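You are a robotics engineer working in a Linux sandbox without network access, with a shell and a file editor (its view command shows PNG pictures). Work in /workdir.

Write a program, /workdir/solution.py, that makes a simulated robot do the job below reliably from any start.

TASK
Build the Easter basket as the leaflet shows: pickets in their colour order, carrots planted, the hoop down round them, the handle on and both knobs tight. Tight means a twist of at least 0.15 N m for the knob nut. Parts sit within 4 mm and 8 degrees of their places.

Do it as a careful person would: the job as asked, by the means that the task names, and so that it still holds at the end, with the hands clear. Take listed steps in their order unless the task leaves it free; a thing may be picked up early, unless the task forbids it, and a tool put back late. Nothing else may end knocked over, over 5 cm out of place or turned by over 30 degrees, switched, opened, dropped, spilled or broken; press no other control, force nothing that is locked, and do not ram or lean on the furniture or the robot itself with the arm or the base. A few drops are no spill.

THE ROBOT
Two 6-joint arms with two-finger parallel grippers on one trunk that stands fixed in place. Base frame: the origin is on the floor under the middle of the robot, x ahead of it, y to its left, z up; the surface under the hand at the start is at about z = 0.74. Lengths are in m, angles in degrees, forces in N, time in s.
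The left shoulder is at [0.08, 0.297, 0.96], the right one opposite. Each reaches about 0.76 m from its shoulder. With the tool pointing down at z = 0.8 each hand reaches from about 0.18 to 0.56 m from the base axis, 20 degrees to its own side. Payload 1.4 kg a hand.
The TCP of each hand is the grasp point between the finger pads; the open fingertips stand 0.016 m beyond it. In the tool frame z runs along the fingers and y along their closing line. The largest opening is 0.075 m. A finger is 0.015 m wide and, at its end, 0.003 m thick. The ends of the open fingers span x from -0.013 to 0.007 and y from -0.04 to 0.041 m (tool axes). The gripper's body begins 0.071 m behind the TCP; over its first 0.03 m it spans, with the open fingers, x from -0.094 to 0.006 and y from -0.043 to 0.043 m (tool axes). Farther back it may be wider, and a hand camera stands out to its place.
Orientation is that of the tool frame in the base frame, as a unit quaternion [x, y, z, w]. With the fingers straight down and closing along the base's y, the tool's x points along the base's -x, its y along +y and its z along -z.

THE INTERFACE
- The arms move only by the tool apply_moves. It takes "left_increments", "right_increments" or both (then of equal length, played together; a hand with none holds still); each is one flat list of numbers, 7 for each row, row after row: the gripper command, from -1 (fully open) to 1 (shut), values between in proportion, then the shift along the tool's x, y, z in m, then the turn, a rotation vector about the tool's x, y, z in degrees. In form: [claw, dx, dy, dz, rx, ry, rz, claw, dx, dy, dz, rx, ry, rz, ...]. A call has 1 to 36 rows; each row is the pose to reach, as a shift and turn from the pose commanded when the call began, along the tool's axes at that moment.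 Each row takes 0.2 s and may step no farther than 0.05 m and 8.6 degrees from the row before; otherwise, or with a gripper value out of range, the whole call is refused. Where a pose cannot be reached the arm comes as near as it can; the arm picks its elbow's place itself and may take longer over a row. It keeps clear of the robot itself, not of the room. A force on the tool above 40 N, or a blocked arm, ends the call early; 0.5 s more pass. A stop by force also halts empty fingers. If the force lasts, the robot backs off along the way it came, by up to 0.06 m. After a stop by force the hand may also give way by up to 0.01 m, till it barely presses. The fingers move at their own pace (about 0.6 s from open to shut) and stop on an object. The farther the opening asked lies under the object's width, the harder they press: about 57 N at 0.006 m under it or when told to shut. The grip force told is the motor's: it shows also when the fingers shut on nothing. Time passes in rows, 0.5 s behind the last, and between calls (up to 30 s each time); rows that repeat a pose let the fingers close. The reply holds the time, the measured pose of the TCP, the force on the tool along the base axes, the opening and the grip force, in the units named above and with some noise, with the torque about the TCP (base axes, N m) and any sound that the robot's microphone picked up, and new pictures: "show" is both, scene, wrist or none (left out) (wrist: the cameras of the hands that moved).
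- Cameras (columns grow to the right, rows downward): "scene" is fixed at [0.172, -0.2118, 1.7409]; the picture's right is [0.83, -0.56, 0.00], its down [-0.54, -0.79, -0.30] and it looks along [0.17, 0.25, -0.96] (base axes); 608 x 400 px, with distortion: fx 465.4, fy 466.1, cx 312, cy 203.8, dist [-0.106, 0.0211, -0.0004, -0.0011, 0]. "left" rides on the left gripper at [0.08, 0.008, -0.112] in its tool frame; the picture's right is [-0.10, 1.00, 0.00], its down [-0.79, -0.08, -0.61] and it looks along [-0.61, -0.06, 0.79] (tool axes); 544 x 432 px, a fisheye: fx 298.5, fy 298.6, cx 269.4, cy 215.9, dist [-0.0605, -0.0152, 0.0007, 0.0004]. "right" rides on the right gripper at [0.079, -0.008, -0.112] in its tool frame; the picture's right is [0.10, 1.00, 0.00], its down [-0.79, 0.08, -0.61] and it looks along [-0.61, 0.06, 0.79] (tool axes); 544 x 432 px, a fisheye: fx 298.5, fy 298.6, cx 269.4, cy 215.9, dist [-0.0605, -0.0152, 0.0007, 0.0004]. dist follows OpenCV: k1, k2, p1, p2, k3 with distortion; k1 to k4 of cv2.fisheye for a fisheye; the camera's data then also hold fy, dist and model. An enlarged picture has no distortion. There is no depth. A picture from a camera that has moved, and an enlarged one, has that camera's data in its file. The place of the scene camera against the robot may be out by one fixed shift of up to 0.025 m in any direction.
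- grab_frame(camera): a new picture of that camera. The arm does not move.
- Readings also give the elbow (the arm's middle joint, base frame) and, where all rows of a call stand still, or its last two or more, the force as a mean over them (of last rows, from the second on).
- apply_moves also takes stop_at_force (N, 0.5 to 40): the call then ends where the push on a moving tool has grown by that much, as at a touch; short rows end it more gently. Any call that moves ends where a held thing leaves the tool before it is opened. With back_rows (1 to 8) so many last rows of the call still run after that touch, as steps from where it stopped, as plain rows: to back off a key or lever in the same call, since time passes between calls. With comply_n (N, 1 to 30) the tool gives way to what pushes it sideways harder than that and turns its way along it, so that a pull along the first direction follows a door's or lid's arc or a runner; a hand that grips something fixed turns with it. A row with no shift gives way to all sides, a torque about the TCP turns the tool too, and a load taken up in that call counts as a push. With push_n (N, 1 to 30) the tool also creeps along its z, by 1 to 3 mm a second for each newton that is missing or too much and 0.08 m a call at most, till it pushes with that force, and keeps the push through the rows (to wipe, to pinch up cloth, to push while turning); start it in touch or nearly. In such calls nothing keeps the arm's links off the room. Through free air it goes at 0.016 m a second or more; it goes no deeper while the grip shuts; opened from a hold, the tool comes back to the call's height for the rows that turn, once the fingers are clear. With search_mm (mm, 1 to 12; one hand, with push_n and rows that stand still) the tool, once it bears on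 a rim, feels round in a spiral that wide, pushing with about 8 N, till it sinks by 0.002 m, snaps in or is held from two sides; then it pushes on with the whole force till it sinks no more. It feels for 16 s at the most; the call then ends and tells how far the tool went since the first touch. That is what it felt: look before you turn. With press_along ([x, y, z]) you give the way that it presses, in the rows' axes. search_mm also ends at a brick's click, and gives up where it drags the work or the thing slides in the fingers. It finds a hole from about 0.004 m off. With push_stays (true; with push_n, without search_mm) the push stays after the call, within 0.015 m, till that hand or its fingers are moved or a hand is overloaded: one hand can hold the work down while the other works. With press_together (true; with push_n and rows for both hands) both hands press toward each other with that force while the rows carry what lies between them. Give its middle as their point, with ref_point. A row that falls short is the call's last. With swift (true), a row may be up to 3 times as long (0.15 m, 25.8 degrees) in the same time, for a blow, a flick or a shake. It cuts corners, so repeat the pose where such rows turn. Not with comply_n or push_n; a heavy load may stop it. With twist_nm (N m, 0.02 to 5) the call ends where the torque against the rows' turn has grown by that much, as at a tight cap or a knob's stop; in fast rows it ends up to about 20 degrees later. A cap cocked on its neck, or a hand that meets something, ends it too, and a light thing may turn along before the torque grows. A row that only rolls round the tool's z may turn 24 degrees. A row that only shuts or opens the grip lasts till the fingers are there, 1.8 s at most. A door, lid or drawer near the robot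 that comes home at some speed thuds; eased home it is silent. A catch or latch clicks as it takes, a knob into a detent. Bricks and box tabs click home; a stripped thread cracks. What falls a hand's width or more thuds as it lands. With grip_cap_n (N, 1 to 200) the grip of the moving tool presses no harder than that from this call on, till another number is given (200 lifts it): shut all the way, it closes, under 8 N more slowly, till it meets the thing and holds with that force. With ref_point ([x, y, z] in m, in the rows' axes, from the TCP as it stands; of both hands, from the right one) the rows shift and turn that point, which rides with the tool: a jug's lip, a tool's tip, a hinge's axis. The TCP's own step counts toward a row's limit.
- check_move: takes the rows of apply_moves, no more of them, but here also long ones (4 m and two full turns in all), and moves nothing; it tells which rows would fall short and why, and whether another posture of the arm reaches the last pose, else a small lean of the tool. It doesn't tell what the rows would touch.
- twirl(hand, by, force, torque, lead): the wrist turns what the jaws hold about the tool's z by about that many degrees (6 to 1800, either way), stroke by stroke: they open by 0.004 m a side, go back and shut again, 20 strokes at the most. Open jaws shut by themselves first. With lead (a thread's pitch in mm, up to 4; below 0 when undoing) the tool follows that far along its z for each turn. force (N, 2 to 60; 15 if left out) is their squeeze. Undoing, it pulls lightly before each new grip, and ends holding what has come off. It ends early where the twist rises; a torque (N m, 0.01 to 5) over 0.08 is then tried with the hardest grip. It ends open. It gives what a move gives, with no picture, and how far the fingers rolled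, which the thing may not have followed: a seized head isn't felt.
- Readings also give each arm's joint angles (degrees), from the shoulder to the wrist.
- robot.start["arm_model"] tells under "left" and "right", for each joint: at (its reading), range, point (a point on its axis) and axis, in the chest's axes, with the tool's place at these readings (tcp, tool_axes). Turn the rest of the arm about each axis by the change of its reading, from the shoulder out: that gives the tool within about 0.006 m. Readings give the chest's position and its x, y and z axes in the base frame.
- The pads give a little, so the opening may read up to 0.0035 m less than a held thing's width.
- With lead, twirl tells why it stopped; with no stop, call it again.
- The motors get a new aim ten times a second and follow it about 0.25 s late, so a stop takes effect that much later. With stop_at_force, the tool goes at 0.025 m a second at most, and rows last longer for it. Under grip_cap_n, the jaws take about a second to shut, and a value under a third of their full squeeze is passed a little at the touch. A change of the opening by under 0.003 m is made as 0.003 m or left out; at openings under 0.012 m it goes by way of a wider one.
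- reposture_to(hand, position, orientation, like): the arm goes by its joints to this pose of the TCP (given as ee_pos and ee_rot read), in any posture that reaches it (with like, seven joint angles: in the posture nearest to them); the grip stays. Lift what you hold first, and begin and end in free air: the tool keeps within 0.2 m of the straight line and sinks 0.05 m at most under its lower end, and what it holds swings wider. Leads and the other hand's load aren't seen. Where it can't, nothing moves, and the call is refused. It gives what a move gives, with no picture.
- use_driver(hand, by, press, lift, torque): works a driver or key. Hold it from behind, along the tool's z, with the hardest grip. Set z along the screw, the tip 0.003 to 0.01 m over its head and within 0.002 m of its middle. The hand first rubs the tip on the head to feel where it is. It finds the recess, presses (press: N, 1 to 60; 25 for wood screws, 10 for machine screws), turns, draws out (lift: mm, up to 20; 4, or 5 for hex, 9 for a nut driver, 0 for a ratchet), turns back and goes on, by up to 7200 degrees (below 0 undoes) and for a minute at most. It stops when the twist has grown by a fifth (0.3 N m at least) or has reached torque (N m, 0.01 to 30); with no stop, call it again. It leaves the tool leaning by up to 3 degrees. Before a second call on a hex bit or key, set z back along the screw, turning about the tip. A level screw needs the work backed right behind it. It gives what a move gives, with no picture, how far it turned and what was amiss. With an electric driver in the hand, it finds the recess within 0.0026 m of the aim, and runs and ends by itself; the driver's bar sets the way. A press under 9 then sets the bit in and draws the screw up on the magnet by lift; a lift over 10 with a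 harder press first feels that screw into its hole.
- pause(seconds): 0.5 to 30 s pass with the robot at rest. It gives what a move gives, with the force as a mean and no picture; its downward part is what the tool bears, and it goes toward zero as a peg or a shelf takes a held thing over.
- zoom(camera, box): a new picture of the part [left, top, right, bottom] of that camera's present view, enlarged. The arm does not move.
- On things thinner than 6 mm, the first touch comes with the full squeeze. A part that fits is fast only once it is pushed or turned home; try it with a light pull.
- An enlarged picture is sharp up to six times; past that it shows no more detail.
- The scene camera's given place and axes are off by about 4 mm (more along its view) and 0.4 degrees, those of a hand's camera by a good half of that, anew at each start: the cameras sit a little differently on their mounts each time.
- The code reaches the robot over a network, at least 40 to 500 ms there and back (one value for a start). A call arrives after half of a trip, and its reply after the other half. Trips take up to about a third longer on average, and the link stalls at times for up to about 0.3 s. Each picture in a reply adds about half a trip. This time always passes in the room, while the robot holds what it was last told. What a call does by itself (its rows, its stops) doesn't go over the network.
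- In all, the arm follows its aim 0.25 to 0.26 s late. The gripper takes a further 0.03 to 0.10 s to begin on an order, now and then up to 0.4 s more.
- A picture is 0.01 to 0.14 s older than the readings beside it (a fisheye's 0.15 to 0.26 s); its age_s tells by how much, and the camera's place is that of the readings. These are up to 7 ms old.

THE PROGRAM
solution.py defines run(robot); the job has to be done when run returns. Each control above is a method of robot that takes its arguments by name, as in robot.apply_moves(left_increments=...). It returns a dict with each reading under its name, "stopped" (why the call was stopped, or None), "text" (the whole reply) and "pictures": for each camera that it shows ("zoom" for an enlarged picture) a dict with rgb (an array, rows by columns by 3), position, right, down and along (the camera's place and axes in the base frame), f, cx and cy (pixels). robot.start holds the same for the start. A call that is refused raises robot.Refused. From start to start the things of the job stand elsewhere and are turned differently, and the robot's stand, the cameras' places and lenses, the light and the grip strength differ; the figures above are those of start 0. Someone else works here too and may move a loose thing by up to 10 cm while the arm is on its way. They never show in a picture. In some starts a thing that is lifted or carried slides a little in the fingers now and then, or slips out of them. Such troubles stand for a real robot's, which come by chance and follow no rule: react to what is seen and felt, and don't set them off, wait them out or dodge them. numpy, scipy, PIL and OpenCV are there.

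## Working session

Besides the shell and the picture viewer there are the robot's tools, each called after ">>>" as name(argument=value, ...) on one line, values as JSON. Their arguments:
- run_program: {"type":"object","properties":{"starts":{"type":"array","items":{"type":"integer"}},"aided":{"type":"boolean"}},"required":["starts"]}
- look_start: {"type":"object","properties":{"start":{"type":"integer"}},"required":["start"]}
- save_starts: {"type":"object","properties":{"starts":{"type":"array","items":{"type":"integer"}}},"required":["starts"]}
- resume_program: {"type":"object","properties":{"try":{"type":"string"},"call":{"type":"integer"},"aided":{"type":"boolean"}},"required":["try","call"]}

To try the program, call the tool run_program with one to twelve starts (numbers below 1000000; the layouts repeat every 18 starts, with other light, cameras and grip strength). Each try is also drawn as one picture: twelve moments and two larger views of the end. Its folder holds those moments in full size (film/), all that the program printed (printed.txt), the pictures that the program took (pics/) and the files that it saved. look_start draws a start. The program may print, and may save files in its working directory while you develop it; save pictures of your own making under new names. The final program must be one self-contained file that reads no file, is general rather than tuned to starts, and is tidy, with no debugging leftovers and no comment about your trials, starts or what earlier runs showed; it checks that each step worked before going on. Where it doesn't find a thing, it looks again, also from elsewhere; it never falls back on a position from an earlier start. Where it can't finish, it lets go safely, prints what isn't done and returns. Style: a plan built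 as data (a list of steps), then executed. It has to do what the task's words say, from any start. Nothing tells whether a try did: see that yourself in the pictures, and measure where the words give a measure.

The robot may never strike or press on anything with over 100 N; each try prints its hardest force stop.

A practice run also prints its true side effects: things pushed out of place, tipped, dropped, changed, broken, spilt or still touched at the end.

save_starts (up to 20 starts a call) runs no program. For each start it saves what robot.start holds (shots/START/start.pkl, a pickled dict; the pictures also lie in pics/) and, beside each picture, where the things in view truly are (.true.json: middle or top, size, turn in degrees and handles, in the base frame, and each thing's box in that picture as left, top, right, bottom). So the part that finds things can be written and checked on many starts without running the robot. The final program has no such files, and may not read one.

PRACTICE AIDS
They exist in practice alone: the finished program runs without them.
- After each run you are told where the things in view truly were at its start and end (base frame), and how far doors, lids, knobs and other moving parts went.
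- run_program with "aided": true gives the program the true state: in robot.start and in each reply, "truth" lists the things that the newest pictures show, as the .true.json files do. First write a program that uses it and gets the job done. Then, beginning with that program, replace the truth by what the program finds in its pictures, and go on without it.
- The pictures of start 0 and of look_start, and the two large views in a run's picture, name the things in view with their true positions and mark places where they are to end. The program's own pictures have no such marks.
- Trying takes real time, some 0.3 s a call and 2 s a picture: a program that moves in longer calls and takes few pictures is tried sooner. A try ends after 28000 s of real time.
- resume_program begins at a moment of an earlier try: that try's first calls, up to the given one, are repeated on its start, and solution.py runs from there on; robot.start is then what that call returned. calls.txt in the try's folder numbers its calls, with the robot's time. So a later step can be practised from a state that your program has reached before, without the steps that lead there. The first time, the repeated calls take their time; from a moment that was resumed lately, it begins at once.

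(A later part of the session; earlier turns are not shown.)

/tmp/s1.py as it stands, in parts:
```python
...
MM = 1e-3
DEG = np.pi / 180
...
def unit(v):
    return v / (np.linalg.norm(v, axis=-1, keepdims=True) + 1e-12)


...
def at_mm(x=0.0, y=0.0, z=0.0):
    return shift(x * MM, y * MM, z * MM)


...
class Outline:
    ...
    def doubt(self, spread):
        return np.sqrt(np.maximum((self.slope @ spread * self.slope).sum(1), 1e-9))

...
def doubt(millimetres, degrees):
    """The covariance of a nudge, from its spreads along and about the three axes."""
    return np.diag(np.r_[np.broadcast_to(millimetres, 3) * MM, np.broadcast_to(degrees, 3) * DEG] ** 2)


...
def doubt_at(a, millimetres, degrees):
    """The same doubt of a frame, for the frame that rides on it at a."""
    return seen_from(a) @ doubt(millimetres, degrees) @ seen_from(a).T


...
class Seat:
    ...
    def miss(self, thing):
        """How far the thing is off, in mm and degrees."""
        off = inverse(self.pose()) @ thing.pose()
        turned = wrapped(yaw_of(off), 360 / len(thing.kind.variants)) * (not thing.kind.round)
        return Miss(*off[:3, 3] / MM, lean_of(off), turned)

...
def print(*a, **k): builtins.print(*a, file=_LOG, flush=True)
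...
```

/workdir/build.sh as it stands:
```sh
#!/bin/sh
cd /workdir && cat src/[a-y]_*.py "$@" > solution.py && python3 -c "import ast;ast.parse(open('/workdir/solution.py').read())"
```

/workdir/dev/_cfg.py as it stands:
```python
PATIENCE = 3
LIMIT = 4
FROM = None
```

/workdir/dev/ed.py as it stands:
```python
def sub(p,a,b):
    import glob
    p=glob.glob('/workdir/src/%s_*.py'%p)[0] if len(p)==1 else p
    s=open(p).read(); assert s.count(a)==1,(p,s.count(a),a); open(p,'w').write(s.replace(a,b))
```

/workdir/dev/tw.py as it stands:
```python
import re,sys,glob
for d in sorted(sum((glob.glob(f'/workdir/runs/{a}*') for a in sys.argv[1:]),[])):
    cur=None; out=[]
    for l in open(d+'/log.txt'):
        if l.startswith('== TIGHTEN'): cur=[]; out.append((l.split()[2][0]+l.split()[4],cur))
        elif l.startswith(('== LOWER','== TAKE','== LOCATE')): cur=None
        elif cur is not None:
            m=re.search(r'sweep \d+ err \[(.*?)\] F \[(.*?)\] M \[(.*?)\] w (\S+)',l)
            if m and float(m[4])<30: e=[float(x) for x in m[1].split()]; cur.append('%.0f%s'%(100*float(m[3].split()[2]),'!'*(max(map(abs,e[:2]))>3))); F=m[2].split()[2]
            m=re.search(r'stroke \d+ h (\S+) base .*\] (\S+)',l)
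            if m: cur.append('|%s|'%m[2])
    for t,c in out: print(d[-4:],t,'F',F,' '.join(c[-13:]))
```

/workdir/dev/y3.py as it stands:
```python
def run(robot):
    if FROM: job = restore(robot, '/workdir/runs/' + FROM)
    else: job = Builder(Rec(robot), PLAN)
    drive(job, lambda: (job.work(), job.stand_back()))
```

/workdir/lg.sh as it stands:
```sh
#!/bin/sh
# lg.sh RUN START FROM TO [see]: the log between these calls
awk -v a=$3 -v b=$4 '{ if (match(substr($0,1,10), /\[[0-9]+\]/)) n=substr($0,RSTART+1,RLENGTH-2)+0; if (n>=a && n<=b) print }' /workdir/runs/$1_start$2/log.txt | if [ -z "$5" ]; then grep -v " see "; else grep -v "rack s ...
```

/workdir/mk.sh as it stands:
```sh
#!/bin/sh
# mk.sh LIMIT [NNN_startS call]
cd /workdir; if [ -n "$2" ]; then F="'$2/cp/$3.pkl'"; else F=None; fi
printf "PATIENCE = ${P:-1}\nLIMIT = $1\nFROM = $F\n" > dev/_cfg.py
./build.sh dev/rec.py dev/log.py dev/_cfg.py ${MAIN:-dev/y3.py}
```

```bash
cd /workdir && python3 - <<'EOF'
import sys,re
sys.path.insert(0,'dev')
from ed import sub
sub('g', '''        if node.name == "carrot" and node.seat:
            floor = floor + doubt_at(at_mm(z=-75), 0.3, (8, 8, 0))
''', '''        if node.name == "carrot":
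            floor = floor + (doubt_at(at_mm(z=-75), 0.3, (8, 8, 0)) if node.seat else doubt(0.4, 0.5))
''')
sub('g', '''            vague = np.array([np.r_[sight * 15 * MM, 0, 0, 0], np.r_[0, 0, 0, np.cross(sight, (0, 0, 10 * DEG))]])
''', '''            aside = unit(np.cross(sight, (0, 0, 1)))
            vague = block_diag([sight * 15 * MM, np.cross(aside, sight) * 0.3 * MM], np.cross(sight, (0, 0, 10 * DEG)))
''')
sub('j', "if seat.miss(thing).height < seat.release + seat.leeway:", "if seat.miss(thing).height < seat.release + max(seat.leeway, push):")
EOF
python3 -c "
from scipy.linalg import block_diag; import numpy as np
print(block_diag([np.ones(3),np.ones(3)*2], np.ones(3)*3))"; ./lg.sh 066 2024 204 256 see | grep -v "hoop\|handle\|knob\|picket" | cut -c1-110 | awk '!/see . carrot share 0\.[0-4]/' | head -90
```

```text
[[1. 1. 1. 0. 0. 0.]
 [2. 2. 2. 0. 0. 0.]
 [0. 0. 0. 3. 3. 3.]]
[204] t374 l glide z110.4 err [0.6 -1.2 0.2 -0.2 -0. 0.3] F [-1.6 0.7 -1.7] w 12.4 26.8
 [205] see l carrot share 0.93/0.95 n 77 moved [-2.6 0.2 -0. 0.5 1.5 0.]
== LOWER left carrot base [0.453 0.027 0.747]
[206] t380 l travel [0.451 0.03 0.853] err [0.9 2.4 -0.4 -0.1 0.1 -0.4] F [1.1 0. 1.6] w 12.6 24.4
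 [207] see l base share 0.95/0.96 n 221 moved [1.3 0.8 -0.8 0.1 0.1 -0.]
 [207] see l carrot share 0.91/0.91 n 69 moved [-0.2 -1. 0.2 -0.5 0.3 0.]
== NO WITNESS
[208] t382 l glide z110.2 err [0.7 0.3 -0.4 -0.1 -0. 0.1] F [5.6 -3.9 -1.1] w 12.6 24.2
 [209] see l base share 0.92/0.93 n 33 moved [-0.6 -1. 2.4 -0.4 0.2 0.1]
 [209] see l carrot share 1.00/1.00 n 48 moved [-3.6 0.2 5.5 0.3 2.4 0.]
[210] t385 l glide z82.4 err [-1.2 -0.4 -0.4 -0. 0.2 -0.2] F [1.3 -0.9 4.1] w 12.6 24.8
[211] t386 l glide z75.4 err [-1.1 -0.1 6.3 0. 0. -0.1] F [-1.8 0.5 4.2] w 12.6 24.9
 miss [-0.1 1.1 3.3 0.1 0.]
[213] t388 l grip 24 F [1.9 -0.7 -0.4] w 23.6 0.1
[214] t389 l grip 32 F [1.2 -1.2 -0.8] w 31.6 0.0
[215] t392 l glide z133.5 err [0.2 0.5 -0.7 0. 0.1 -0.] F [2.5 -2.6 -0.9] w 31.6 0.0
 [216] see l base share 0.95/0.96 n 220 moved [0. 0.4 -0.2 -0.1 0.1 -0.3]
 [216] see l carrot share 0.83/0.94 n 69 moved [-0.2 -0.1 -0.4 1.4 -4.1 -0.]
 [216] see l carrot share 0.83/0.94 n 69 moved [-0.1 -0.1 -0.4 1.4 -4.2 0.1]
Trying again: the carrot is not where it was.
== LOCATE carrot [0.45 0.029 0.798]
[217] t394 l glide z175.0 err [0.6 0.8 -0.1 -0. -0. 0.1] F [-1.2 -0.8 -1.6] w 31.6 0.1
[218] t396 l glide z217.0 err [0. 0.9 -0.9 -0. -0.1 0.3] F [-3.2 1.1 -3.2] w 31.6 0.1
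 [219] see l base share 0.95/0.95 n 273 moved [0.2 -0.5 0.2 -0.1 0.1 -0.]
 [219] see l carrot share 0.85/0.93 n 76 moved [0.7 0.1 -0.4 -3.5 3.2 -0.]
 [219] see l carrot share 0.88/0.94 n 74 moved [0.3 -0.7 -10.8 -3.3 1.7 -0.]
 [219] see l carrot share 0.88/0.93 n 75 moved [0.1 -0.9 -14.7 -3.9 2.6 0.]
[220] t401 l travel [0.25 0.45 1.] err [0.3 -1. -0.1 0.1 0.1 0.5] F [2.7 0.7 1.2] w 31.6 0.2
 [221] see s base share 0.95/0.96 n 408 moved [-0.1 -0.1 -0.1 0.1 -0.1 -0.]
 [221] see s carrot share 0.92/0.92 n 77 moved [-1. 0.2 -0.4 -0. 0.7 0.]
 found at [0.449 0.03 0.799] lean 6 low 7.0
CHECKPOINT 221 fitted 6 real 362
== NUDGE carrot -6.0
[222] t405 r grip 30 F [-0.6 1.1 -0.3] w 30.9 0.0
[223] t411 r travel [0.441 0.013 0.877] err [-0.1 -1.4 -4. -0.4 0.4 0.6] F [0.8 -0.5 0.1] w 30.9 0.1
 [224] see r base share 0.95/0.95 n 227 moved [1.6 -0.3 -1.3 0.1 0.1 0.2]
 [224] see r carrot share 0.98/0.98 n 55 moved [-0.1 0.4 1.7 -0. 0.7 0.]
[225] t413 r glide z138.6 err [0.2 -0.1 1.5 -0.1 0.1 -0.2] F [4. 3.3 -1.3] w 30.9 0.0
 [226] see r base share 0.95/0.96 n 227 moved [-0.4 -0.8 -0.3 -0. 0.1 -0.]
 [226] see r carrot share 0.89/0.89 n 59 moved [-0.3 0.1 0.1 0. 0.5 0.]
[227] t416 r glide z108.5 err [-0.2 -1.4 -1.8 -0.3 0.5 -0.3] F [1. -0.5 0.4] w 30.9 0.0
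 [228] see r base share 0.92/0.93 n 35 moved [0.9 0.1 0.7 -0.2 -0.2 0.1]
 [228] see r carrot share 0.89/0.89 n 52 moved [0.7 0.4 0.8 0. -0.1 -0.]
[229] t418 r glide z91.7 err [-0.4 -0.8 -3.9 -0.1 0.2 -0.1] F [4. 2.6 1.3] w 30.9 0.0
 [230] apply_moves stopped in row 1 (right hand): the held thing left the tool; the commanded pose is now the 
[231] t420 r grip 18 F [1.2 -0.7 -1.] w 18.5 2.8
[232] t422 r glide z90.3 err [-2. 2. -0.3 -0.2 -0.1 0.] F [0.9 0.7 -1.2] w 18.5 2.2
[234] t423 r grip 24 F [0.8 0.4 0.7] w 24.5 0.1
[235] t424 r grip 30 F [1.1 0.2 0.1] w 30.4 0.1
[236] t427 r glide z137.3 err [1. 0. 1.1 0.1 0.1 -0.1] F [5.7 4.7 -0.8] w 30.4 0.0
 [237] see r base share 0.95/0.97 n 91 moved [0.2 -0.9 1.2 -0. -0.2 0.1]
 [237] see r carrot share 0.88/0.88 n 55 moved [0.2 -0. 0.4 -4.8 5.4 0.]
 now -34.6
Trying again: the carrot does not sit right.
CHECKPOINT 237 fitted 6 real 383
== NUDGE carrot -7.2
[238] t431 r travel [0.44 0.015 0.877] err [1.2 -2.1 -1.4 -0.2 0. -0.] F [4. 2.9 0.] w 30.4 0.2
 [239] see r base share 0.94/0.96 n 218 moved [0.1 0.2 -1.2 0. 0.2 -0.]
 [239] see r carrot share 0.84/0.84 n 57 moved [-0.2 0.2 -0.3 0.1 1. -0.]
 [239] see r carrot share 0.86/0.86 n 57 moved [-0.3 0.4 -0.6 0.4 1.3 -0.]
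[240] t433 r glide z136.7 err [0.7 -0.6 -0.4 0. -0.1 0.] F [-0.8 -2.1 -0.3] w 30.4 0.0
 [241] see r base share 0.95/0.96 n 216 moved [0.1 0.1 -0.5 0.1 0.2 -0.1]
 [241] see r carrot share 0.88/0.88 n 57 moved [-0.3 0. -0.5 0.1 1. 0.]
[242] t436 r glide z106.5 err [-3.6 -1.4 -2.9 -0.5 0.5 0.] F [-3.2 -2.3 0.6] w 30.4 0.0
 [243] see r base share 0.97/0.98 n 38 moved [0.4 -0.3 1. -0.2 -0. 0.1]
 [243] see r carrot share 0.91/0.91 n 47 moved [-0.3 -0.9 0.6 -0.5 0.8 -0.]
[244] t437 r glide z89.7 err [-0.8 0.5 -1.8 -0.4 0.3 -0.1] F [-3.1 -3.3 0.] w 30.4 0.1
 [245] apply_moves stopped in row 1 (right hand): the held thing left the tool; the commanded pose is now the 
[246] t440 r grip 18 F [0.1 0.7 0.2] w 18.7 2.3
[247] t442 r glide z90.3 err [-2.7 1.3 -2.1 -0.3 0. -0.1] F [3.2 2.9 0.2] w 18.5 2.1
[249] t444 r grip 24 F [0. 0.3 -0.1] w 23.6 0.1
[250] t446 r grip 30 F [-0.2 -0.7 0.6] w 30.8 0.0
[251] t448 r glide z135.0 err [0.5 0.1 -2.8 -0.4 0.3 0.1] F [-0.4 0.9 -2.1] w 30.8 0.1
 [252] see r base share 0.92/0.93 n 93 moved [-0.6 -0.7 -0.1 0. -0.1 0.]
 [252] see r carrot share 0.90/0.90 n 51 moved [-0. -0.1 -0.2 -5. -0.8 0.]
 now -34.4
Trying again: the carrot does not sit right.
CHECKPOINT 252 fitted 6 real 400
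== NUDGE carrot -4.9
[253] t464 r travel [0.25 -0.45 1.] err [-0.6 1.3 -0.5 -0.1 0.4 -0.3] F [2.6 -1.1 1.1] w 30.8 0.0
[254] t469 l travel [0.435 0.045 0.882] err [1.7 -1.5 -0.6 -0.2 -0. 0.1] F [0.3 -0.5 0.8] w 31.6 0.1
 [255] see l base share 0.97/0.97 n 229 moved [0.6 0.5 -0.4 -0.1 0.1 -0.]
 [255] see l carrot share 0.91/0.91 n 71 moved [1. -0.3 1.3 -0.3 -2.8 0.]
[256] t472 l glide z111.3 err [2.6 0.4 1.5 -0.1 -0.2 0.6] F [-5. 3.9 0.] w 31.6 0.0
```

```bash
cd /workdir && for d in runs/049* runs/06[0-6]*; do n=$(grep -c "LOWER .* carrot base" $d/log.txt); k=$(grep "NUDGE carrot" $d/log.txt | awk '{printf "%s ", $4}'); [ "$n" -gt 0 ] && echo "${d#runs/} lowers $n nudges: $k | $(grep -h worst $d/log.txt | sed 's/.*carrots //' | cut -d']' -f1 | tr -d '\n' | sed 's/np.float64//g' | tr -d '()' | cut -c1-110)"; done
```

```text
049_start1010 lowers 6 nudges:  | [[0.4, 2.4[1.9, 2.9[1.6, 2.0, 2.2
049_start1012 lowers 3 nudges:  | [[1.5, 1.5[1.4, 1.5, 1.3[0.7, 1.7, 1.1[1.0, 1.9, 1.4[1.2, 2.0, 1.5
049_start1017 lowers 3 nudges:  | [[2.8, 2.8[2.9, 2.9, 1.4[2.5, 2.5, 1.4[1.3, 2.4, 1.5[1.5, 2.3, 1.8[1.0, 1.0, 2.4
049_start1018 lowers 3 nudges:  | [[1.2, 1.5[2.0, 1.5, 1.6[1.8, 1.9, 1.5[1.9, 1.7, 1.6
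049_start1021 lowers 3 nudges:  | [[1.7, 2.2[1.3, 1.7, 1.4[2.0, 0.8, 2.4[2.3, 1.1, 2.9[1.8, 1.2, 1.6[1.4, 1.4, 1.9
049_start1024 lowers 3 nudges:  | [[3.0, 1.9[2.8, 1.5, 1.4[2.6, 3.9, 3.9[1.8, 2.2, 2.6[1.8, 1.9, 2.5[2.6, 2.6, 2.9[2.2, 2.5, 3.3[3.0, 2.1, 3.5[0
060_start1030 lowers 3 nudges:  | [[1.6, 1.8[1.6, 1.8, 0.5[1.8, 1.7, 1.4[2.7, 1.6, 1.3[1.7, 2.1, 1.3[1.8, 3.2, 2.0[0.7, 1.5, 1.9[0.9, 2.0, 1.8
060_start1031 lowers 3 nudges:  | [[0.7, 1.0[1.7, 1.1, 0.5[1.0, 1.4, 1.3[1.6, 1.5, 1.4[1.6, 1.6, 1.4[1.8, 1.3, 1.6[2.5, 0.8, 1.9
060_start1035 lowers 3 nudges:  | [[1.3, 1.7[1.7, 1.3, 2.1[2.3, 1.6, 1.4[2.1, 1.9, 1.8[2.3, 2.8, 2.6[1.9, 0.7, 2.2[1.8, 1.1, 2.3[1.5, 0.4, 1.7
060_start1039 lowers 3 nudges:  | [[1.8, 1.9[2.3, 2.9, 2.8[3.3, 3.0, 3.4[3.6, 1.3, 3.8[2.6, 1.6, 2.7[2.5, 1.3, 2.6[2.5, 1.3, 2.2
060_start1043 lowers 3 nudges:  | [[1.3, 1.9[1.9, 2.7, 1.8[1.3, 1.9, 0.9[1.6, 2.3, 1.4[1.6, 2.1, 1.4[2.4, 3.0, 2.8[1.9, 2.2, 2.3[3.1, 2.3, 2.8
064_start1033 lowers 1 nudges:  | [
064_start1037 lowers 3 nudges: -8.4 -4.8 -4.5  | [[2.0, 2.5[2.2, 1.1, 3.6[2.0, 1.1, 1.3[2.9, 1.9, 2.1
064_start1040 lowers 4 nudges:  | [[2.0, 2.4[3.6, 3.0, 3.3
066_start2018 lowers 3 nudges:  | [[3.2, 2.5[3.2, 0.5[3.3, 0.9, 0.5[2.7, 0.9, 2.1[3.2, 1.1, 2.4[2.9, 0.5, 2.2[3.9, 0.2, 3.1
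066_start2019 lowers 5 nudges: -7.7  | [[2.9, 1.7[1.0, 2.2, 1.8[3.3, 0.3, 3.4[2.1, 2.3, 1.7[2.5, 2.5, 1.8[2.6, 1.4, 2.1[2.5, 1.3, 2.6
066_start2021 lowers 3 nudges:  | [[1.1, 1.2[1.7, 1.3, 1.7[2.0, 1.4, 2.1[2.7, 1.8, 2.6[1.0, 1.8, 1.0[2.3, 1.7, 2.3[2.5, 1.3, 1.8
066_start2024 lowers 3 nudges: -6.0 -7.2 -4.9  | [[1.7, 2.0[1.8, 2.2, 1.6[2.7, 1.6, 2.0[3.1, 1.7, 2.0[2.2, 2.0, 2.5[2.5, 2.5, 2.6[2.1, 1.8, 2.6[0.9, 0.1, 1.2
066_start2029 lowers 3 nudges:  | [[2.1, 1.8[3.3, 1.6, 2.2[2.9, 1.1, 3.0[3.3, 1.3, 3.4[3.2, 0.7, 1.6[2.8, 0.6, 2.0[2.0, 0.6, 2.1[2.4, 0.2, 1.9
```

```bash
cd /workdir && mkdir -p bak/ctx15a && cp src/*.py bak/ctx15a/ && P=8 ./mk.sh 99 && df -h /workdir | tail -1
```

```text
/dev/vda        252G   16G   66G  20% /
```

>>> run_program(starts=[2034,2036,2039,2040,2041,2044])

```text
start 2034: the program ran to its end; ended at 1491 s after 779 calls; force stops 0; side effects: none; picture: runs/071_start2034/film.png
truly, at the start (base frame, m): basket base middle [0.502, -0.021, 0.816], turned 167.0 degrees; pink picket middle [0.472, 0.298, 0.791], turned -92.0 degrees; yellow picket middle [0.426, 0.248, 0.791], turned -92.0 degrees; blue picket middle [0.384, 0.301, 0.791], turned -92.0 degrees; lilac picket middle [0.516, 0.297, 0.791], turned -92.0 degrees; lilac picket middle [0.47, 0.246, 0.791], turned -92.0 degrees; blue picket middle [0.428, 0.3, 0.791], turned -92.0 degrees; yellow picket middle [0.382, 0.249, 0.791], turned -92.0 degrees; pink picket middle [0.514, 0.245, 0.791], turned -92.0 degrees; felt carrot middle [0.264, 0.226, 0.798], turned -96.0 degrees; felt carrot middle [0.258, 0.171, 0.798], turned -96.0 degrees; felt carrot middle [0.253, 0.115, 0.798], turned -96.0 degrees; basket hoop middle [0.487, -0.214, 0.747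], turned -142.0 degrees; basket handle middle [0.332, -0.064, 0.757], turned 73.0 degrees; knob nut middle [0.299, -0.285, 0.752], turned -61.0 degrees; knob nut middle [0.382, 0.107, 0.752], turned 103.0 degrees
truly, at the end (base frame, m): basket base middle [0.466, 0.098, 0.816], turned -112.0 degrees; pink picket middle [0.445, 0.156, 0.791], turned 68.0 degrees; yellow picket middle [0.434, 0.127, 0.791], turned -112.0 degrees; blue picket middle [0.511, 0.096, 0.791], turned 68.0 degrees; lilac picket middle [0.523, 0.125, 0.791], turned 68.0 degrees; lilac picket middle [0.411, 0.07, 0.791], turned -112.0 degrees; blue picket middle [0.422, 0.099, 0.791], turned -112.0 degrees; yellow picket middle [0.5, 0.068, 0.791], turned 68.0 degrees; pink picket middle [0.488, 0.039, 0.791], turned -112.0 degrees; felt carrot middle [0.466, 0.098, 0.798], turned -81.0 degrees; felt carrot middle [0.48, 0.135, 0.798], turned 158.0 degrees; felt carrot middle [0.451, 0.061, 0.798], turned -52.0 degrees; basket hoop middle [0.466, 0.098, 0.811], turned -112.0 degrees; basket handle middle [0.466, 0.098, 0.892], turned -112.0 degrees; knob nut middle [0.437, 0.025, 0.894], turned -93.0 degrees; knob nut middle [0.495, 0.17, 0.894], turned 107.0 degrees
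fitted 15 calls 779 real 2375 busy 2220

start 2036: the program ran to its end; ended at 1178 s after 638 calls; force stops 0; side effects: none; picture: runs/071_start2036/film.png
truly, at the start (base frame, m): basket base middle [0.41, -0.078, 0.816], turned 100.0 degrees; pink picket middle [0.504, 0.174, 0.791], turned -83.0 degrees; yellow picket middle [0.467, 0.117, 0.791], turned -83.0 degrees; blue picket middle [0.417, 0.163, 0.791], turned -83.0 degrees; lilac picket middle [0.548, 0.18, 0.791], turned -83.0 degrees; lilac picket middle [0.511, 0.123, 0.791], turned -83.0 degrees; blue picket middle [0.461, 0.169, 0.791], turned -83.0 degrees; yellow picket middle [0.423, 0.112, 0.791], turned -83.0 degrees; pink picket middle [0.554, 0.128, 0.791], turned -83.0 degrees; felt carrot middle [0.21, 0.152, 0.798], turned -86.0 degrees; felt carrot middle [0.214, 0.096, 0.798], turned -86.0 degrees; felt carrot middle [0.217, 0.04, 0.798], turned -86.0 degrees; basket hoop middle [0.447, -0.302, 0.747], turned -171.0 degrees; basket handle middle [0.216, -0.133, 0.757], turned 66.0 degrees; knob nut middle [0.537, -0.027, 0.752], turned 85.0 degrees; knob nut middle [0.241, -0.36, 0.752], turned 80.0 degrees
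truly, at the end (base frame, m): basket base middle [0.382, -0.083, 0.816], turned 117.0 degrees; pink picket middle [0.325, -0.061, 0.791], turned -63.0 degrees; yellow picket middle [0.427, -0.077, 0.791], turned -62.0 degrees; blue picket middle [0.353, -0.116, 0.791], turned -63.0 degrees; lilac picket middle [0.368, -0.143, 0.791], turned -63.0 degrees; lilac picket middle [0.397, -0.023, 0.791], turned -63.0 degrees; blue picket middle [0.413, -0.05, 0.791], turned -63.0 degrees; yellow picket middle [0.339, -0.088, 0.791], turned -63.0 degrees; pink picket middle [0.442, -0.105, 0.791], turned -62.0 degrees; felt carrot middle [0.382, -0.084, 0.798], turned 147.0 degrees; felt carrot middle [0.364, -0.048, 0.798], turned -153.0 degrees; felt carrot middle [0.403, -0.113, 0.798], turned -29.0 degrees; basket hoop middle [0.382, -0.083, 0.811], turned 118.0 degrees; basket handle middle [0.382, -0.083, 0.892], turned -63.0 degrees; knob nut middle [0.537, -0.027, 0.752], turned 85.0 degrees; knob nut middle [0.418, -0.153, 0.895], turned 150.0 degrees
fitted 13 calls 638 real 1772 busy 1593

start 2039: the program ran to its end; ended at 1591 s after 851 calls; force stops 0; side effects: none; picture: runs/071_start2039/film.png
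truly, at the start (base frame, m): basket base middle [0.408, 0.045, 0.816], turned 169.0 degrees; pink picket middle [0.416, 0.228, 0.791], turned -91.0 degrees; yellow picket middle [0.371, 0.177, 0.791], turned -91.0 degrees; blue picket middle [0.328, 0.23, 0.791], turned -91.0 degrees; lilac picket middle [0.46, 0.228, 0.791], turned -91.0 degrees; lilac picket middle [0.415, 0.176, 0.791], turned -91.0 degrees; blue picket middle [0.372, 0.229, 0.791], turned -91.0 degrees; yellow picket middle [0.327, 0.178, 0.791], turned -91.0 degrees; pink picket middle [0.459, 0.176, 0.791], turned -91.0 degrees; felt carrot middle [0.256, 0.259, 0.798], turned -92.0 degrees; felt carrot middle [0.254, 0.203, 0.798], turned -92.0 degrees; felt carrot middle [0.253, 0.147, 0.798], turned -92.0 degrees; basket hoop middle [0.458, -0.19, 0.747], turned 99.0 degrees; basket handle middle [0.216, -0.117, 0.757], turned 104.0 degrees; knob nut middle [0.272, 0.023, 0.752], turned -2.0 degrees; knob nut middle [0.349, -0.157, 0.752], turned -155.0 degrees
truly, at the end (base frame, m): basket base middle [0.388, 0.002, 0.816], turned -107.0 degrees; pink picket middle [0.417, -0.055, 0.791], turned 73.0 degrees; yellow picket middle [0.354, 0.028, 0.791], turned 73.0 degrees; blue picket middle [0.434, 0.005, 0.791], turned 74.0 degrees; lilac picket middle [0.443, 0.035, 0.791], turned 74.0 degrees; lilac picket middle [0.336, -0.031, 0.791], turned 73.0 degrees; blue picket middle [0.345, -0.002, 0.791], turned 73.0 degrees; yellow picket middle [0.425, -0.025, 0.791], turned 73.0 degrees; pink picket middle [0.363, 0.058, 0.791], turned 73.0 degrees; felt carrot middle [0.4, 0.04, 0.798], turned -168.0 degrees; felt carrot middle [0.389, 0.002, 0.798], turned -119.0 degrees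; felt carrot middle [0.377, -0.037, 0.798], turned 14.0 degrees; basket hoop middle [0.389, 0.002, 0.811], turned -106.0 degrees; basket handle middle [0.388, 0.001, 0.892], turned -107.0 degrees; knob nut middle [0.41, 0.077, 0.894], turned 19.0 degrees; knob nut middle [0.366, -0.073, 0.894], turned -93.0 degrees
fitted 15 calls 851 real 2560 busy 2401

start 2040: the program ran to its end; ended at 1913 s after 1115 calls; force stops 0; side effects: none; picture: runs/071_start2040/film.png
truly, at the start (base frame, m): basket base middle [0.533, -0.023, 0.816], turned -105.0 degrees; pink picket middle [0.531, 0.203, 0.791], turned -92.0 degrees; yellow picket middle [0.486, 0.153, 0.791], turned -92.0 degrees; blue picket middle [0.443, 0.206, 0.791], turned -92.0 degrees; lilac picket middle [0.575, 0.202, 0.791], turned -92.0 degrees; lilac picket middle [0.53, 0.151, 0.791], turned -92.0 degrees; blue picket middle [0.487, 0.205, 0.791], turned -92.0 degrees; yellow picket middle [0.442, 0.154, 0.791], turned -92.0 degrees; pink picket middle [0.574, 0.15, 0.791], turned -92.0 degrees; felt carrot middle [0.37, 0.109, 0.798], turned -99.0 degrees; felt carrot middle [0.361, 0.053, 0.798], turned -99.0 degrees; felt carrot middle [0.353, -0.002, 0.798], turned -99.0 degrees; basket hoop middle [0.477, -0.276, 0.747], turned -12.0 degrees; basket handle middle [0.426, -0.387, 0.757], turned -2.0 degrees; knob nut middle [0.343, -0.17, 0.752], turned -134.0 degrees; knob nut middle [0.409, -0.085, 0.752], turned -32.0 degrees
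truly, at the end (base frame, m): basket base middle [0.445, -0.242, 0.816], turned 84.0 degrees; pink picket middle [0.483, -0.293, 0.791], turned 84.0 degrees; yellow picket middle [0.406, -0.222, 0.791], turned -96.0 degrees; blue picket middle [0.489, -0.231, 0.791], turned 83.0 degrees; lilac picket middle [0.4, -0.284, 0.791], turned -96.0 degrees; lilac picket middle [0.493, -0.2, 0.791], turned 84.0 degrees; blue picket middle [0.401, -0.252, 0.791], turned -96.0 degrees; yellow picket middle [0.486, -0.262, 0.791], turned 84.0 degrees; pink picket middle [0.407, -0.191, 0.791], turned -96.0 degrees; felt carrot middle [0.445, -0.242, 0.798], turned 88.0 degrees; felt carrot middle [0.441, -0.281, 0.798], turned 140.0 degrees; felt carrot middle [0.449, -0.202, 0.798], turned 143.0 degrees; basket hoop middle [0.445, -0.242, 0.811], turned 84.0 degrees; basket handle middle [0.444, -0.243, 0.892], turned -96.0 degrees; knob nut middle [0.453, -0.164, 0.894], turned -138.0 degrees; knob nut middle [0.437, -0.319, 0.894], turned 15.0 degrees
fitted 15 calls 1115 real 3062 busy 2859

start 2041: the program ran to its end; ended at 1462 s after 780 calls; force stops 0; side effects: none; picture: runs/071_start2041/film.png
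truly, at the start (base frame, m): basket base middle [0.477, 0.036, 0.816], turned -24.0 degrees; pink picket middle [0.486, 0.238, 0.791], turned -87.0 degrees; yellow picket middle [0.445, 0.183, 0.791], turned -87.0 degrees; blue picket middle [0.399, 0.233, 0.791], turned -87.0 degrees; lilac picket middle [0.53, 0.24, 0.791], turned -87.0 degrees; lilac picket middle [0.489, 0.186, 0.791], turned -87.0 degrees; blue picket middle [0.443, 0.235, 0.791], turned -87.0 degrees; yellow picket middle [0.402, 0.181, 0.791], turned -87.0 degrees; pink picket middle [0.533, 0.188, 0.791], turned -87.0 degrees; felt carrot middle [0.278, 0.198, 0.798], turned -68.0 degrees; felt carrot middle [0.299, 0.146, 0.798], turned -68.0 degrees; felt carrot middle [0.32, 0.094, 0.798], turned -68.0 degrees; basket hoop middle [0.491, -0.183, 0.747], turned 121.0 degrees; basket handle middle [0.281, -0.074, 0.757], turned -104.0 degrees; knob nut middle [0.291, -0.225, 0.752], turned 56.0 degrees; knob nut middle [0.361, -0.146, 0.752], turned -138.0 degrees
truly, at the end (base frame, m): basket base middle [0.421, 0.033, 0.816], turned -108.0 degrees; pink picket middle [0.448, -0.024, 0.791], turned -108.0 degrees; yellow picket middle [0.455, 0.006, 0.791], turned 72.0 degrees; blue picket middle [0.467, 0.035, 0.791], turned -108.0 degrees; lilac picket middle [0.367, 0.002, 0.791], turned -108.0 degrees; lilac picket middle [0.477, 0.065, 0.791], turned -108.0 degrees; blue picket middle [0.376, 0.032, 0.791], turned -108.0 degrees; yellow picket middle [0.386, 0.061, 0.791], turned -108.0 degrees; pink picket middle [0.394, 0.091, 0.791], turned -108.0 degrees; felt carrot middle [0.421, 0.033, 0.798], turned 178.0 degrees; felt carrot middle [0.409, -0.005, 0.798], turned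 -77.0 degrees; felt carrot middle [0.434, 0.071, 0.798], turned -94.0 degrees; basket hoop middle [0.421, 0.033, 0.811], turned -108.0 degrees; basket handle middle [0.422, 0.034, 0.892], turned 72.0 degrees; knob nut middle [0.445, 0.108, 0.894], turned 59.0 degrees; knob nut middle [0.398, -0.041, 0.894], turned -90.0 degrees
fitted 15 calls 780 real 2261 busy 2147

start 2044: the program ran to its end; ended at 1738 s after 976 calls; force stops 0; side effects: none; picture: runs/071_start2044/film.png
truly, at the start (base frame, m): basket base middle [0.545, 0.052, 0.816], turned -57.0 degrees; pink picket middle [0.604, 0.276, 0.791], turned -105.0 degrees; yellow picket middle [0.548, 0.237, 0.791], turned -105.0 degrees; blue picket middle [0.519, 0.298, 0.791], turned -105.0 degrees; lilac picket middle [0.647, 0.264, 0.791], turned -105.0 degrees; lilac picket middle [0.591, 0.225, 0.791], turned -105.0 degrees; blue picket middle [0.562, 0.287, 0.791], turned -105.0 degrees; yellow picket middle [0.506, 0.248, 0.791], turned -105.0 degrees; pink picket middle [0.633, 0.214, 0.791], turned -105.0 degrees; felt carrot middle [0.359, 0.303, 0.798], turned -83.0 degrees; felt carrot middle [0.366, 0.247, 0.798], turned -83.0 degrees; felt carrot middle [0.372, 0.192, 0.798], turned -83.0 degrees; basket hoop middle [0.575, -0.202, 0.747], turned 50.0 degrees; basket handle middle [0.389, -0.004, 0.757], turned 73.0 degrees; knob nut middle [0.307, -0.196, 0.752], turned 85.0 degrees; knob nut middle [0.411, -0.13, 0.752], turned -145.0 degrees
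truly, at the end (base frame, m): basket base middle [0.509, -0.162, 0.816], turned -91.0 degrees; pink picket middle [0.55, -0.21, 0.791], turned 88.0 degrees; yellow picket middle [0.551, -0.179, 0.791], turned 89.0 degrees; blue picket middle [0.465, -0.177, 0.791], turned -91.0 degrees; lilac picket middle [0.552, -0.117, 0.791], turned 88.0 degrees; lilac picket middle [0.464, -0.208, 0.791], turned -92.0 degrees; blue picket middle [0.552, -0.148, 0.791], turned 89.0 degrees; yellow picket middle [0.466, -0.146, 0.791], turned 88.0 degrees; pink picket middle [0.467, -0.115, 0.791], turned 88.0 degrees; felt carrot middle [0.51, -0.122, 0.798], turned -180.0 degrees; felt carrot middle [0.508, -0.163, 0.798], turned -166.0 degrees; felt carrot middle [0.507, -0.203, 0.798], turned 164.0 degrees; basket hoop middle [0.509, -0.162, 0.811], turned 89.0 degrees; basket handle middle [0.509, -0.163, 0.892], turned -91.0 degrees; knob nut middle [0.507, -0.24, 0.894], turned 78.0 degrees; knob nut middle [0.511, -0.084, 0.894], turned -147.0 degrees
fitted 15 calls 976 real 2724 busy 2560
```

```bash
cd /workdir; ./tr.sh 071; python3 dev/tw.py 071; grep -n "Trying" runs/071_start2036/log.txt | head
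```

```text
071_start2034: l:base >stop l:lila+ l:blue b2+ l:yell b1+ l:pink+ nw l:carr+ l:carr+ nw l:carr nw+ nw nw l:pink+ l:yell b2+ l:blue nw b2+ l:lila nw b2+ N5 r:hoop+ l:hand+ r:knob Tl+ l:knob Tl+ | calls 779
071_start2036: l:lila b2+ l:blue b1+ l:yell+ l:pink b1+ nw r:carr+ r:carr nw+ r:carr nw+ nw nw r:base >stop l:pink b1+ l:yell nw+ l:blue nw+ l:lila nw+ r:hoop+ nw r:hand+ r:knob Tr !!522(the right arm stopped: stopped in row 7 (right hand): the arm was) Tr !!537(the right arm stopped: stopped in row 5 (right hand): the arm was) Tr !!562(the right arm stopped: stopped in row 5 (right hand): the arm was) Tr !!577(the right arm stopped: stopped in row 5 (right hand): the arm was) Tr !!592(the right arm stopped: stopped in row 5 (right hand): the arm was) Tr !!607(the right arm stopped: stopped in row 7 (right hand): the arm was) Tr !!622(the right arm stopped: stopped in row 5 (right hand): the arm was) Tr !!637(the right arm stopped: stopped in row 5 (right hand): the arm was) | calls 638
071_start2039: l:lila b1+ l:blue+ l:yell+ l:pink+ nw l:carr nw b1+ l:carr nw+ nw l:carr >stop r:carr+ nw nw l:pink nw b1+ l:yell nw+ l:blue nw+ l:lila nw+ nw nw N6 N5 r:hoop !!350(the hoop is not where it was.) LOC r:hoop+ nw l:base >stop nw l:hand b19+ r:knob Tr+ l:knob Tl+ | calls 851
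071_start2040: r:base >stop l:lila b1+ l:blue+ l:yell+ l:pink+ nw r:carr+ r:carr+ nw r:carr nw+ nw r:base >stop !!253(the carrot is not where it was.) LOC N-6 !!271(the carrot does not sit right.) N-6 !!284(the carrot does not sit right.) r:base >stop N-6+ nw r:base >stop !!355(the carrot is not where it was.) LOC l:lila* b7+ l:blue b1+ l:yell+ l:pink* >stop l:pink+ nw nw !!518(the carrot is not where it was.) LOC N4 N4 r:hoop+ r:base >stop r:hand+ r:knob Tr+ r:knob b1 Tr+ | calls 1115
071_start2041: l:base >stop l:pink+ l:yell+ l:blue b5+ l:lila+ l:carr nw b1+ l:carr+ nw r:carr+ l:lila+ l:blue+ l:yell+ l:pink+ nw nw N6 r:hoop b1+ l:hand+ r:knob Tr+ l:knob Tl+ | calls 780
071_start2044: l:base >stop l:lila*+ l:blue+ l:yell b1+ l:pink* >stop b3 l:pink b1+ nw l:carr+ l:carr+ nw l:carr nw+ nw l:base >stop l:pink* >stop l:pink nw b1+ l:yell nw+ l:blue nw b1+ l:lila* >stop b1 l:lila nw b2+ l:base >stop !!470(the yellow picket is not where it was.) LOC N6 N8 N4 N6 r:hoop+ r:base >stop r:hand+ r:knob Tr+ r:knob Tr+ | calls 976
2034 l30 F 19.4 5! 5! 8! 4 4 |74.6| 2! 10! 8! 26! 28! 37! |74.4|
2034 l5 F 19.4 9 8 4 |74.6| 5 2 8 3 3 11 23 33 |74.6|
2036 r50 F 19.2 1 |120.2| 2 |120.2| 2 |120.1| 5 |120.0| 5 |120.2| 1 |120.2| 6
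2036 r50 F 19.2 5!
2036 r50 F 19.2 7! 5! -2! |120.2| 2!
2036 r50 F 19.2 5!
2036 r50 F 19.2 5!
2036 r50 F 19.2 5!
2036 r50 F 19.2 5!
2036 r50 F 19.2 3!
2039 r5 F 19.5 3 4 |-104.9| 3 7 6 4 3 9 23 21 35 |-104.8|
2039 l35 F 19.5 9! 9! 5! 5! 2! 4! |-106.9| 5 9! 11! 23 33 |-107.0|
2040 r5 F 19.4 4 6 3 4 |-90.2| 7 5 6 7 |-90.1| 27 32 |-90.0|
2040 r5 F 19.4 8 5 8 |-93.8| 6 6 6 4 6 11 22 40 |-93.8|
2041 r20 F 18.8 7 4 5 4 3 |-104.2| 6 9 12 20 25 31 |-104.1|
2041 l5 F 18.8 8 7 6 |-105.6| 3 4 6 10 4 12 29 36 |-105.4|
2044 r5 F 18.6 4 5 2 6 |89.4| 1 7 6 5 5 17 37 |89.5|
2044 r35 F 18.6 |88.7| 8! 8! 11! 17! 13! 14! 16 9 |88.7| 28! 32! |88.6|
1192:Trying again: the right arm stopped: stopped in row 7 (right hand): the arm was blocked; the commanded pose is now the measured one.
1218:Trying again: the right arm stopped: stopped in row 5 (right hand): the arm was blocked; the commanded pose is now the measured one.
1254:Trying again: the right arm stopped: stopped in row 5 (right hand): the arm was blocked; the commanded pose is now the measured one.
1279:Trying again: the right arm stopped: stopped in row 5 (right hand): the arm was blocked; the commanded pose is now the measured one.
1304:Trying again: the right arm stopped: stopped in row 5 (right hand): the arm was blocked; the commanded pose is now the measured one.
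1329:Trying again: the right arm stopped: stopped in row 7 (right hand): the arm was blocked; the commanded pose is now the measured one.
1354:Trying again: the right arm stopped: stopped in row 5 (right hand): the arm was blocked; the commanded pose is now the measured one.
1379:Trying again: the right arm stopped: stopped in row 5 (right hand): the arm was blocked (hand on something outside); the commanded pose is now the measured one.
```

```bash
cd /workdir && ./lg.sh 071 2036 440 540 | cut -c1-150 | grep -v "grip\|swift" | head -70; grep "\[52[01]\]" runs/071_start2036/log.txt | cut -c1-400
```

```text
[441] t818 r sweep 22 err [-0.8 -1.6 -2.6 0.7 -0. -0.2] F [-1.1 -2.9 8.7] w 25.8 51.8
 stroke 135 h 5.7 base [383.9 -61.7] 120.4
[445] t824 r sweep 10 err [0.7 -0.2 0.5 -0.1 0.1 -0.1] F [-3.1 0.3 0.] w 40.7 0.0
[447] t825 r glide z167.5 err [0.9 -0. -0.4 0.2 -0. 0.2] F [4. -0.7 0.8] w 40.7 0.0
[449] t832 r sweep 22 err [-1.1 -0.9 -2.1 0.5 0.4 -0.1] F [-1.7 -2.9 6.9] w 25.8 52.5
 stroke 135 h 5.1 base [383.9 -62.6] 120.2
[453] t837 r sweep 10 err [-0.3 -0.5 -0.1 -0.5 -0.1 0.2] F [-2.1 0.3 -0.8] w 40.7 0.0
[455] t838 r glide z167.0 err [4.3 1. 1.2 0.7 -0.1 -0.5] F [0.2 -0.3 0.6] w 40.7 0.1
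[457] t845 r sweep 22 err [-3.5 0.8 -3.1 0.3 0.9 -0.1] F [-2.8 -3.7 8.3] w 25.8 51.9
 stroke 135 h 4.6 base [384. -62.9] 120.1
[461] t850 r sweep 10 err [-0.4 0.4 1.1 0. 0.2 0.] F [-3.5 1.5 -0.3] w 40.7 0.0
[464] t857 r sweep 22 err [-0.9 -1.3 -2.2 0.4 0.3 0.1] F [-1.9 -3.2 7.8] w 25.8 52.3
 stroke 135 h 4.1 base [384.3 -62.9] 120.3
[468] t862 r sweep 10 err [0.3 -0.8 -0.2 -0.1 0.1 0.3] F [0. 0.7 0.6] w 40.7 0.0
[471] t869 r sweep 22 err [-1.2 -0.7 -2.2 0.3 0.2 -0.2] F [-1.9 -3.5 8.2] w 25.8 51.9
 stroke 135 h 3.7 base [384.2 -63.3] 120.2
[475] t875 r sweep 10 err [-0.6 -0.2 1. -0. -0.1 0.2] F [-1.1 0.5 -0.7] w 40.7 0.0
[477] t876 r glide z165.7 err [0.2 -0.6 0.7 -0.2 0. 0.] F [-3.2 -0.3 -0.8] w 40.7 0.0
[479] t882 r sweep 22 err [-1.3 -0.9 -2.4 0.4 0.2 -0.2] F [-1.4 -4.4 7.6] w 25.8 51.7
 stroke 135 h 3.3 base [384.3 -63.4] 120.2
[483] t888 r sweep 10 err [0. -0. 0.8 -0. -0.2 0.] F [-2.6 0.5 0.2] w 40.7 0.0
[486] t895 r sweep 22 err [-1.8 -0.7 -2.2 0.4 0.2 -0.2] F [-1.5 -3.4 7.1] w 25.5 51.9
 stroke 135 h 2.9 base [384.4 -63.9] 120.1
[490] t900 r sweep 10 err [-0.5 0.3 1.5 -0. 0.1 0.1] F [-4.3 1.6 -0.4] w 40.7 0.1
[492] t902 r glide z164.9 err [0.6 0.4 1.5 0. 0.1 0.1] F [-3.1 0.7 0.2] w 40.7 0.1
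[494] t908 r sweep 22 err [-1.5 -0.4 -2.1 0.1 0.1 -0.2] F [-1.4 -3.1 6.8] w 25.8 52.4
 stroke 135 h 2.6 base [384.3 -64.1] 120.0
[498] t914 r sweep 10 err [0.3 -0.3 1.6 0. 0.2 0.] F [-3.4 0.6 -0.8] w 40.7 0.0
[500] t915 r glide z164.5 err [0.6 -0.1 0.3 0.2 -0.1 -0.4] F [-0.6 -1.7 1.1] w 40.7 0.0
[502] t922 r sweep 22 err [-1.5 -0.1 -2.3 0.2 0.6 -0.1] F [-2.9 -4.3 8.4] w 25.8 52.0
 stroke 135 h 2.2 base [384.5 -64.3] 120.2
[506] t927 r sweep 10 err [1.6 0.8 -0.2 0. 0. 0.1] F [-6.9 1.3 -0.8] w 40.7 0.0
[508] t928 r glide z164.0 err [-0.1 0.2 -1.5 -0.2 0.1 0.5] F [2.6 0.2 -1.] w 40.7 0.0
[510] t935 r sweep 22 err [-0.6 -1.5 -2.5 0.8 -0.2 -0.4] F [-1. -2.6 8.3] w 25.8 52.5
 stroke 135 h 1.7 base [384.5 -64.3] 120.2
[514] t940 r sweep 10 err [-1.1 0.7 0.3 -0.2 0. 0.2] F [-3.1 0.3 0.] w 40.7 0.0
[516] t942 r glide z163.6 err [-1. 0.4 0.5 -0.1 0.1 0.2] F [-3.7 1.3 -0.1] w 40.7 0.1
[518] t945 r sweep 8 err [-0.7 -1.5 -2.5 -0. 0.4 0.] F [1.8 -0.3 9.1] w 25.8 51.8
 [519] apply_moves stopped in row 7 (right hand): the arm was blocked; the commanded pose is now the measured one stopped in row 7 (right ha
[522] t952 r glide z183.5 err [-6.3 -4.6 -6. 0.3 2. -0.] F [1.9 1.2 0.1] w 40.7 0.0
Trying again: the right arm stopped: stopped in row 7 (right hand): the arm was blocked; the commanded pose is now the measured one.
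CHECKPOINT 522 fitted 13 real 1385
== TIGHTEN right tilt 50
[523] t964 r travel [0.423 -0.169 0.926] err [-7.7 -3.7 -5.2 -0.7 1.5 1.3] F [-0.5 0.8 2.] w 40.7 0.1
[525] t966 r glide z185.8 err [-8.5 -3.5 -6.4 -1.3 1.4 1.8] F [-2.8 0.2 -0.6] w 40.7 0.0
[527] t968 r glide z175.0 err [-6.3 -2.1 -6.2 -0.9 1. 1.2] F [4.5 0.3 0.3] w 40.7 0.1
[529] t970 r glide z163.5 err [-4.8 -0.3 -5.7 -0.9 0.3 1.] F [-0.1 0.1 -0.3] w 40.7 0.0
[531] t972 r glide z163.5 err [-4.3 -0.6 -2.1 -0.6 0.3 0.5] F [0.5 1.1 -0.7] w 40.7 0.1
[533] t976 r sweep 5 err [-2.8 -3.9 -7.1 0.3 0.9 0.1] F [2.9 0.4 18.7] w 26.0 52.4
 [534] apply_moves stopped in row 5 (right hand): the arm was blocked; the commanded pose is now the measured one stopped in row 5 (right ha
[537] t982 r glide z183.5 err [-5.9 -2.8 -6.1 -0.1 2.3 0.4] F [1.8 1. 0.1] w 40.7 0.2
Trying again: the right arm stopped: stopped in row 5 (right hand): the arm was blocked; the commanded pose is now the measured one.
CHECKPOINT 537 fitted 13 real 1436
== TIGHTEN right tilt 50
[538] t994 r travel [0.424 -0.169 0.926] err [-2.6 -1.8 -5.3 -0.9 1.2 1.3] F [-0.2 0.1 1.4] w 40.7 0.1
[540] t996 r glide z185.8 err [-1.3 -2.6 -4.3 -0.2 0.9 1.] F [0.9 0.3 -1.] w 40.7 0.1
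[521] t950 r grip 41  F [-0.3 -0.9 -0.5] M [ 0.11 -0.05  0.05] w 40.7 0.0
```

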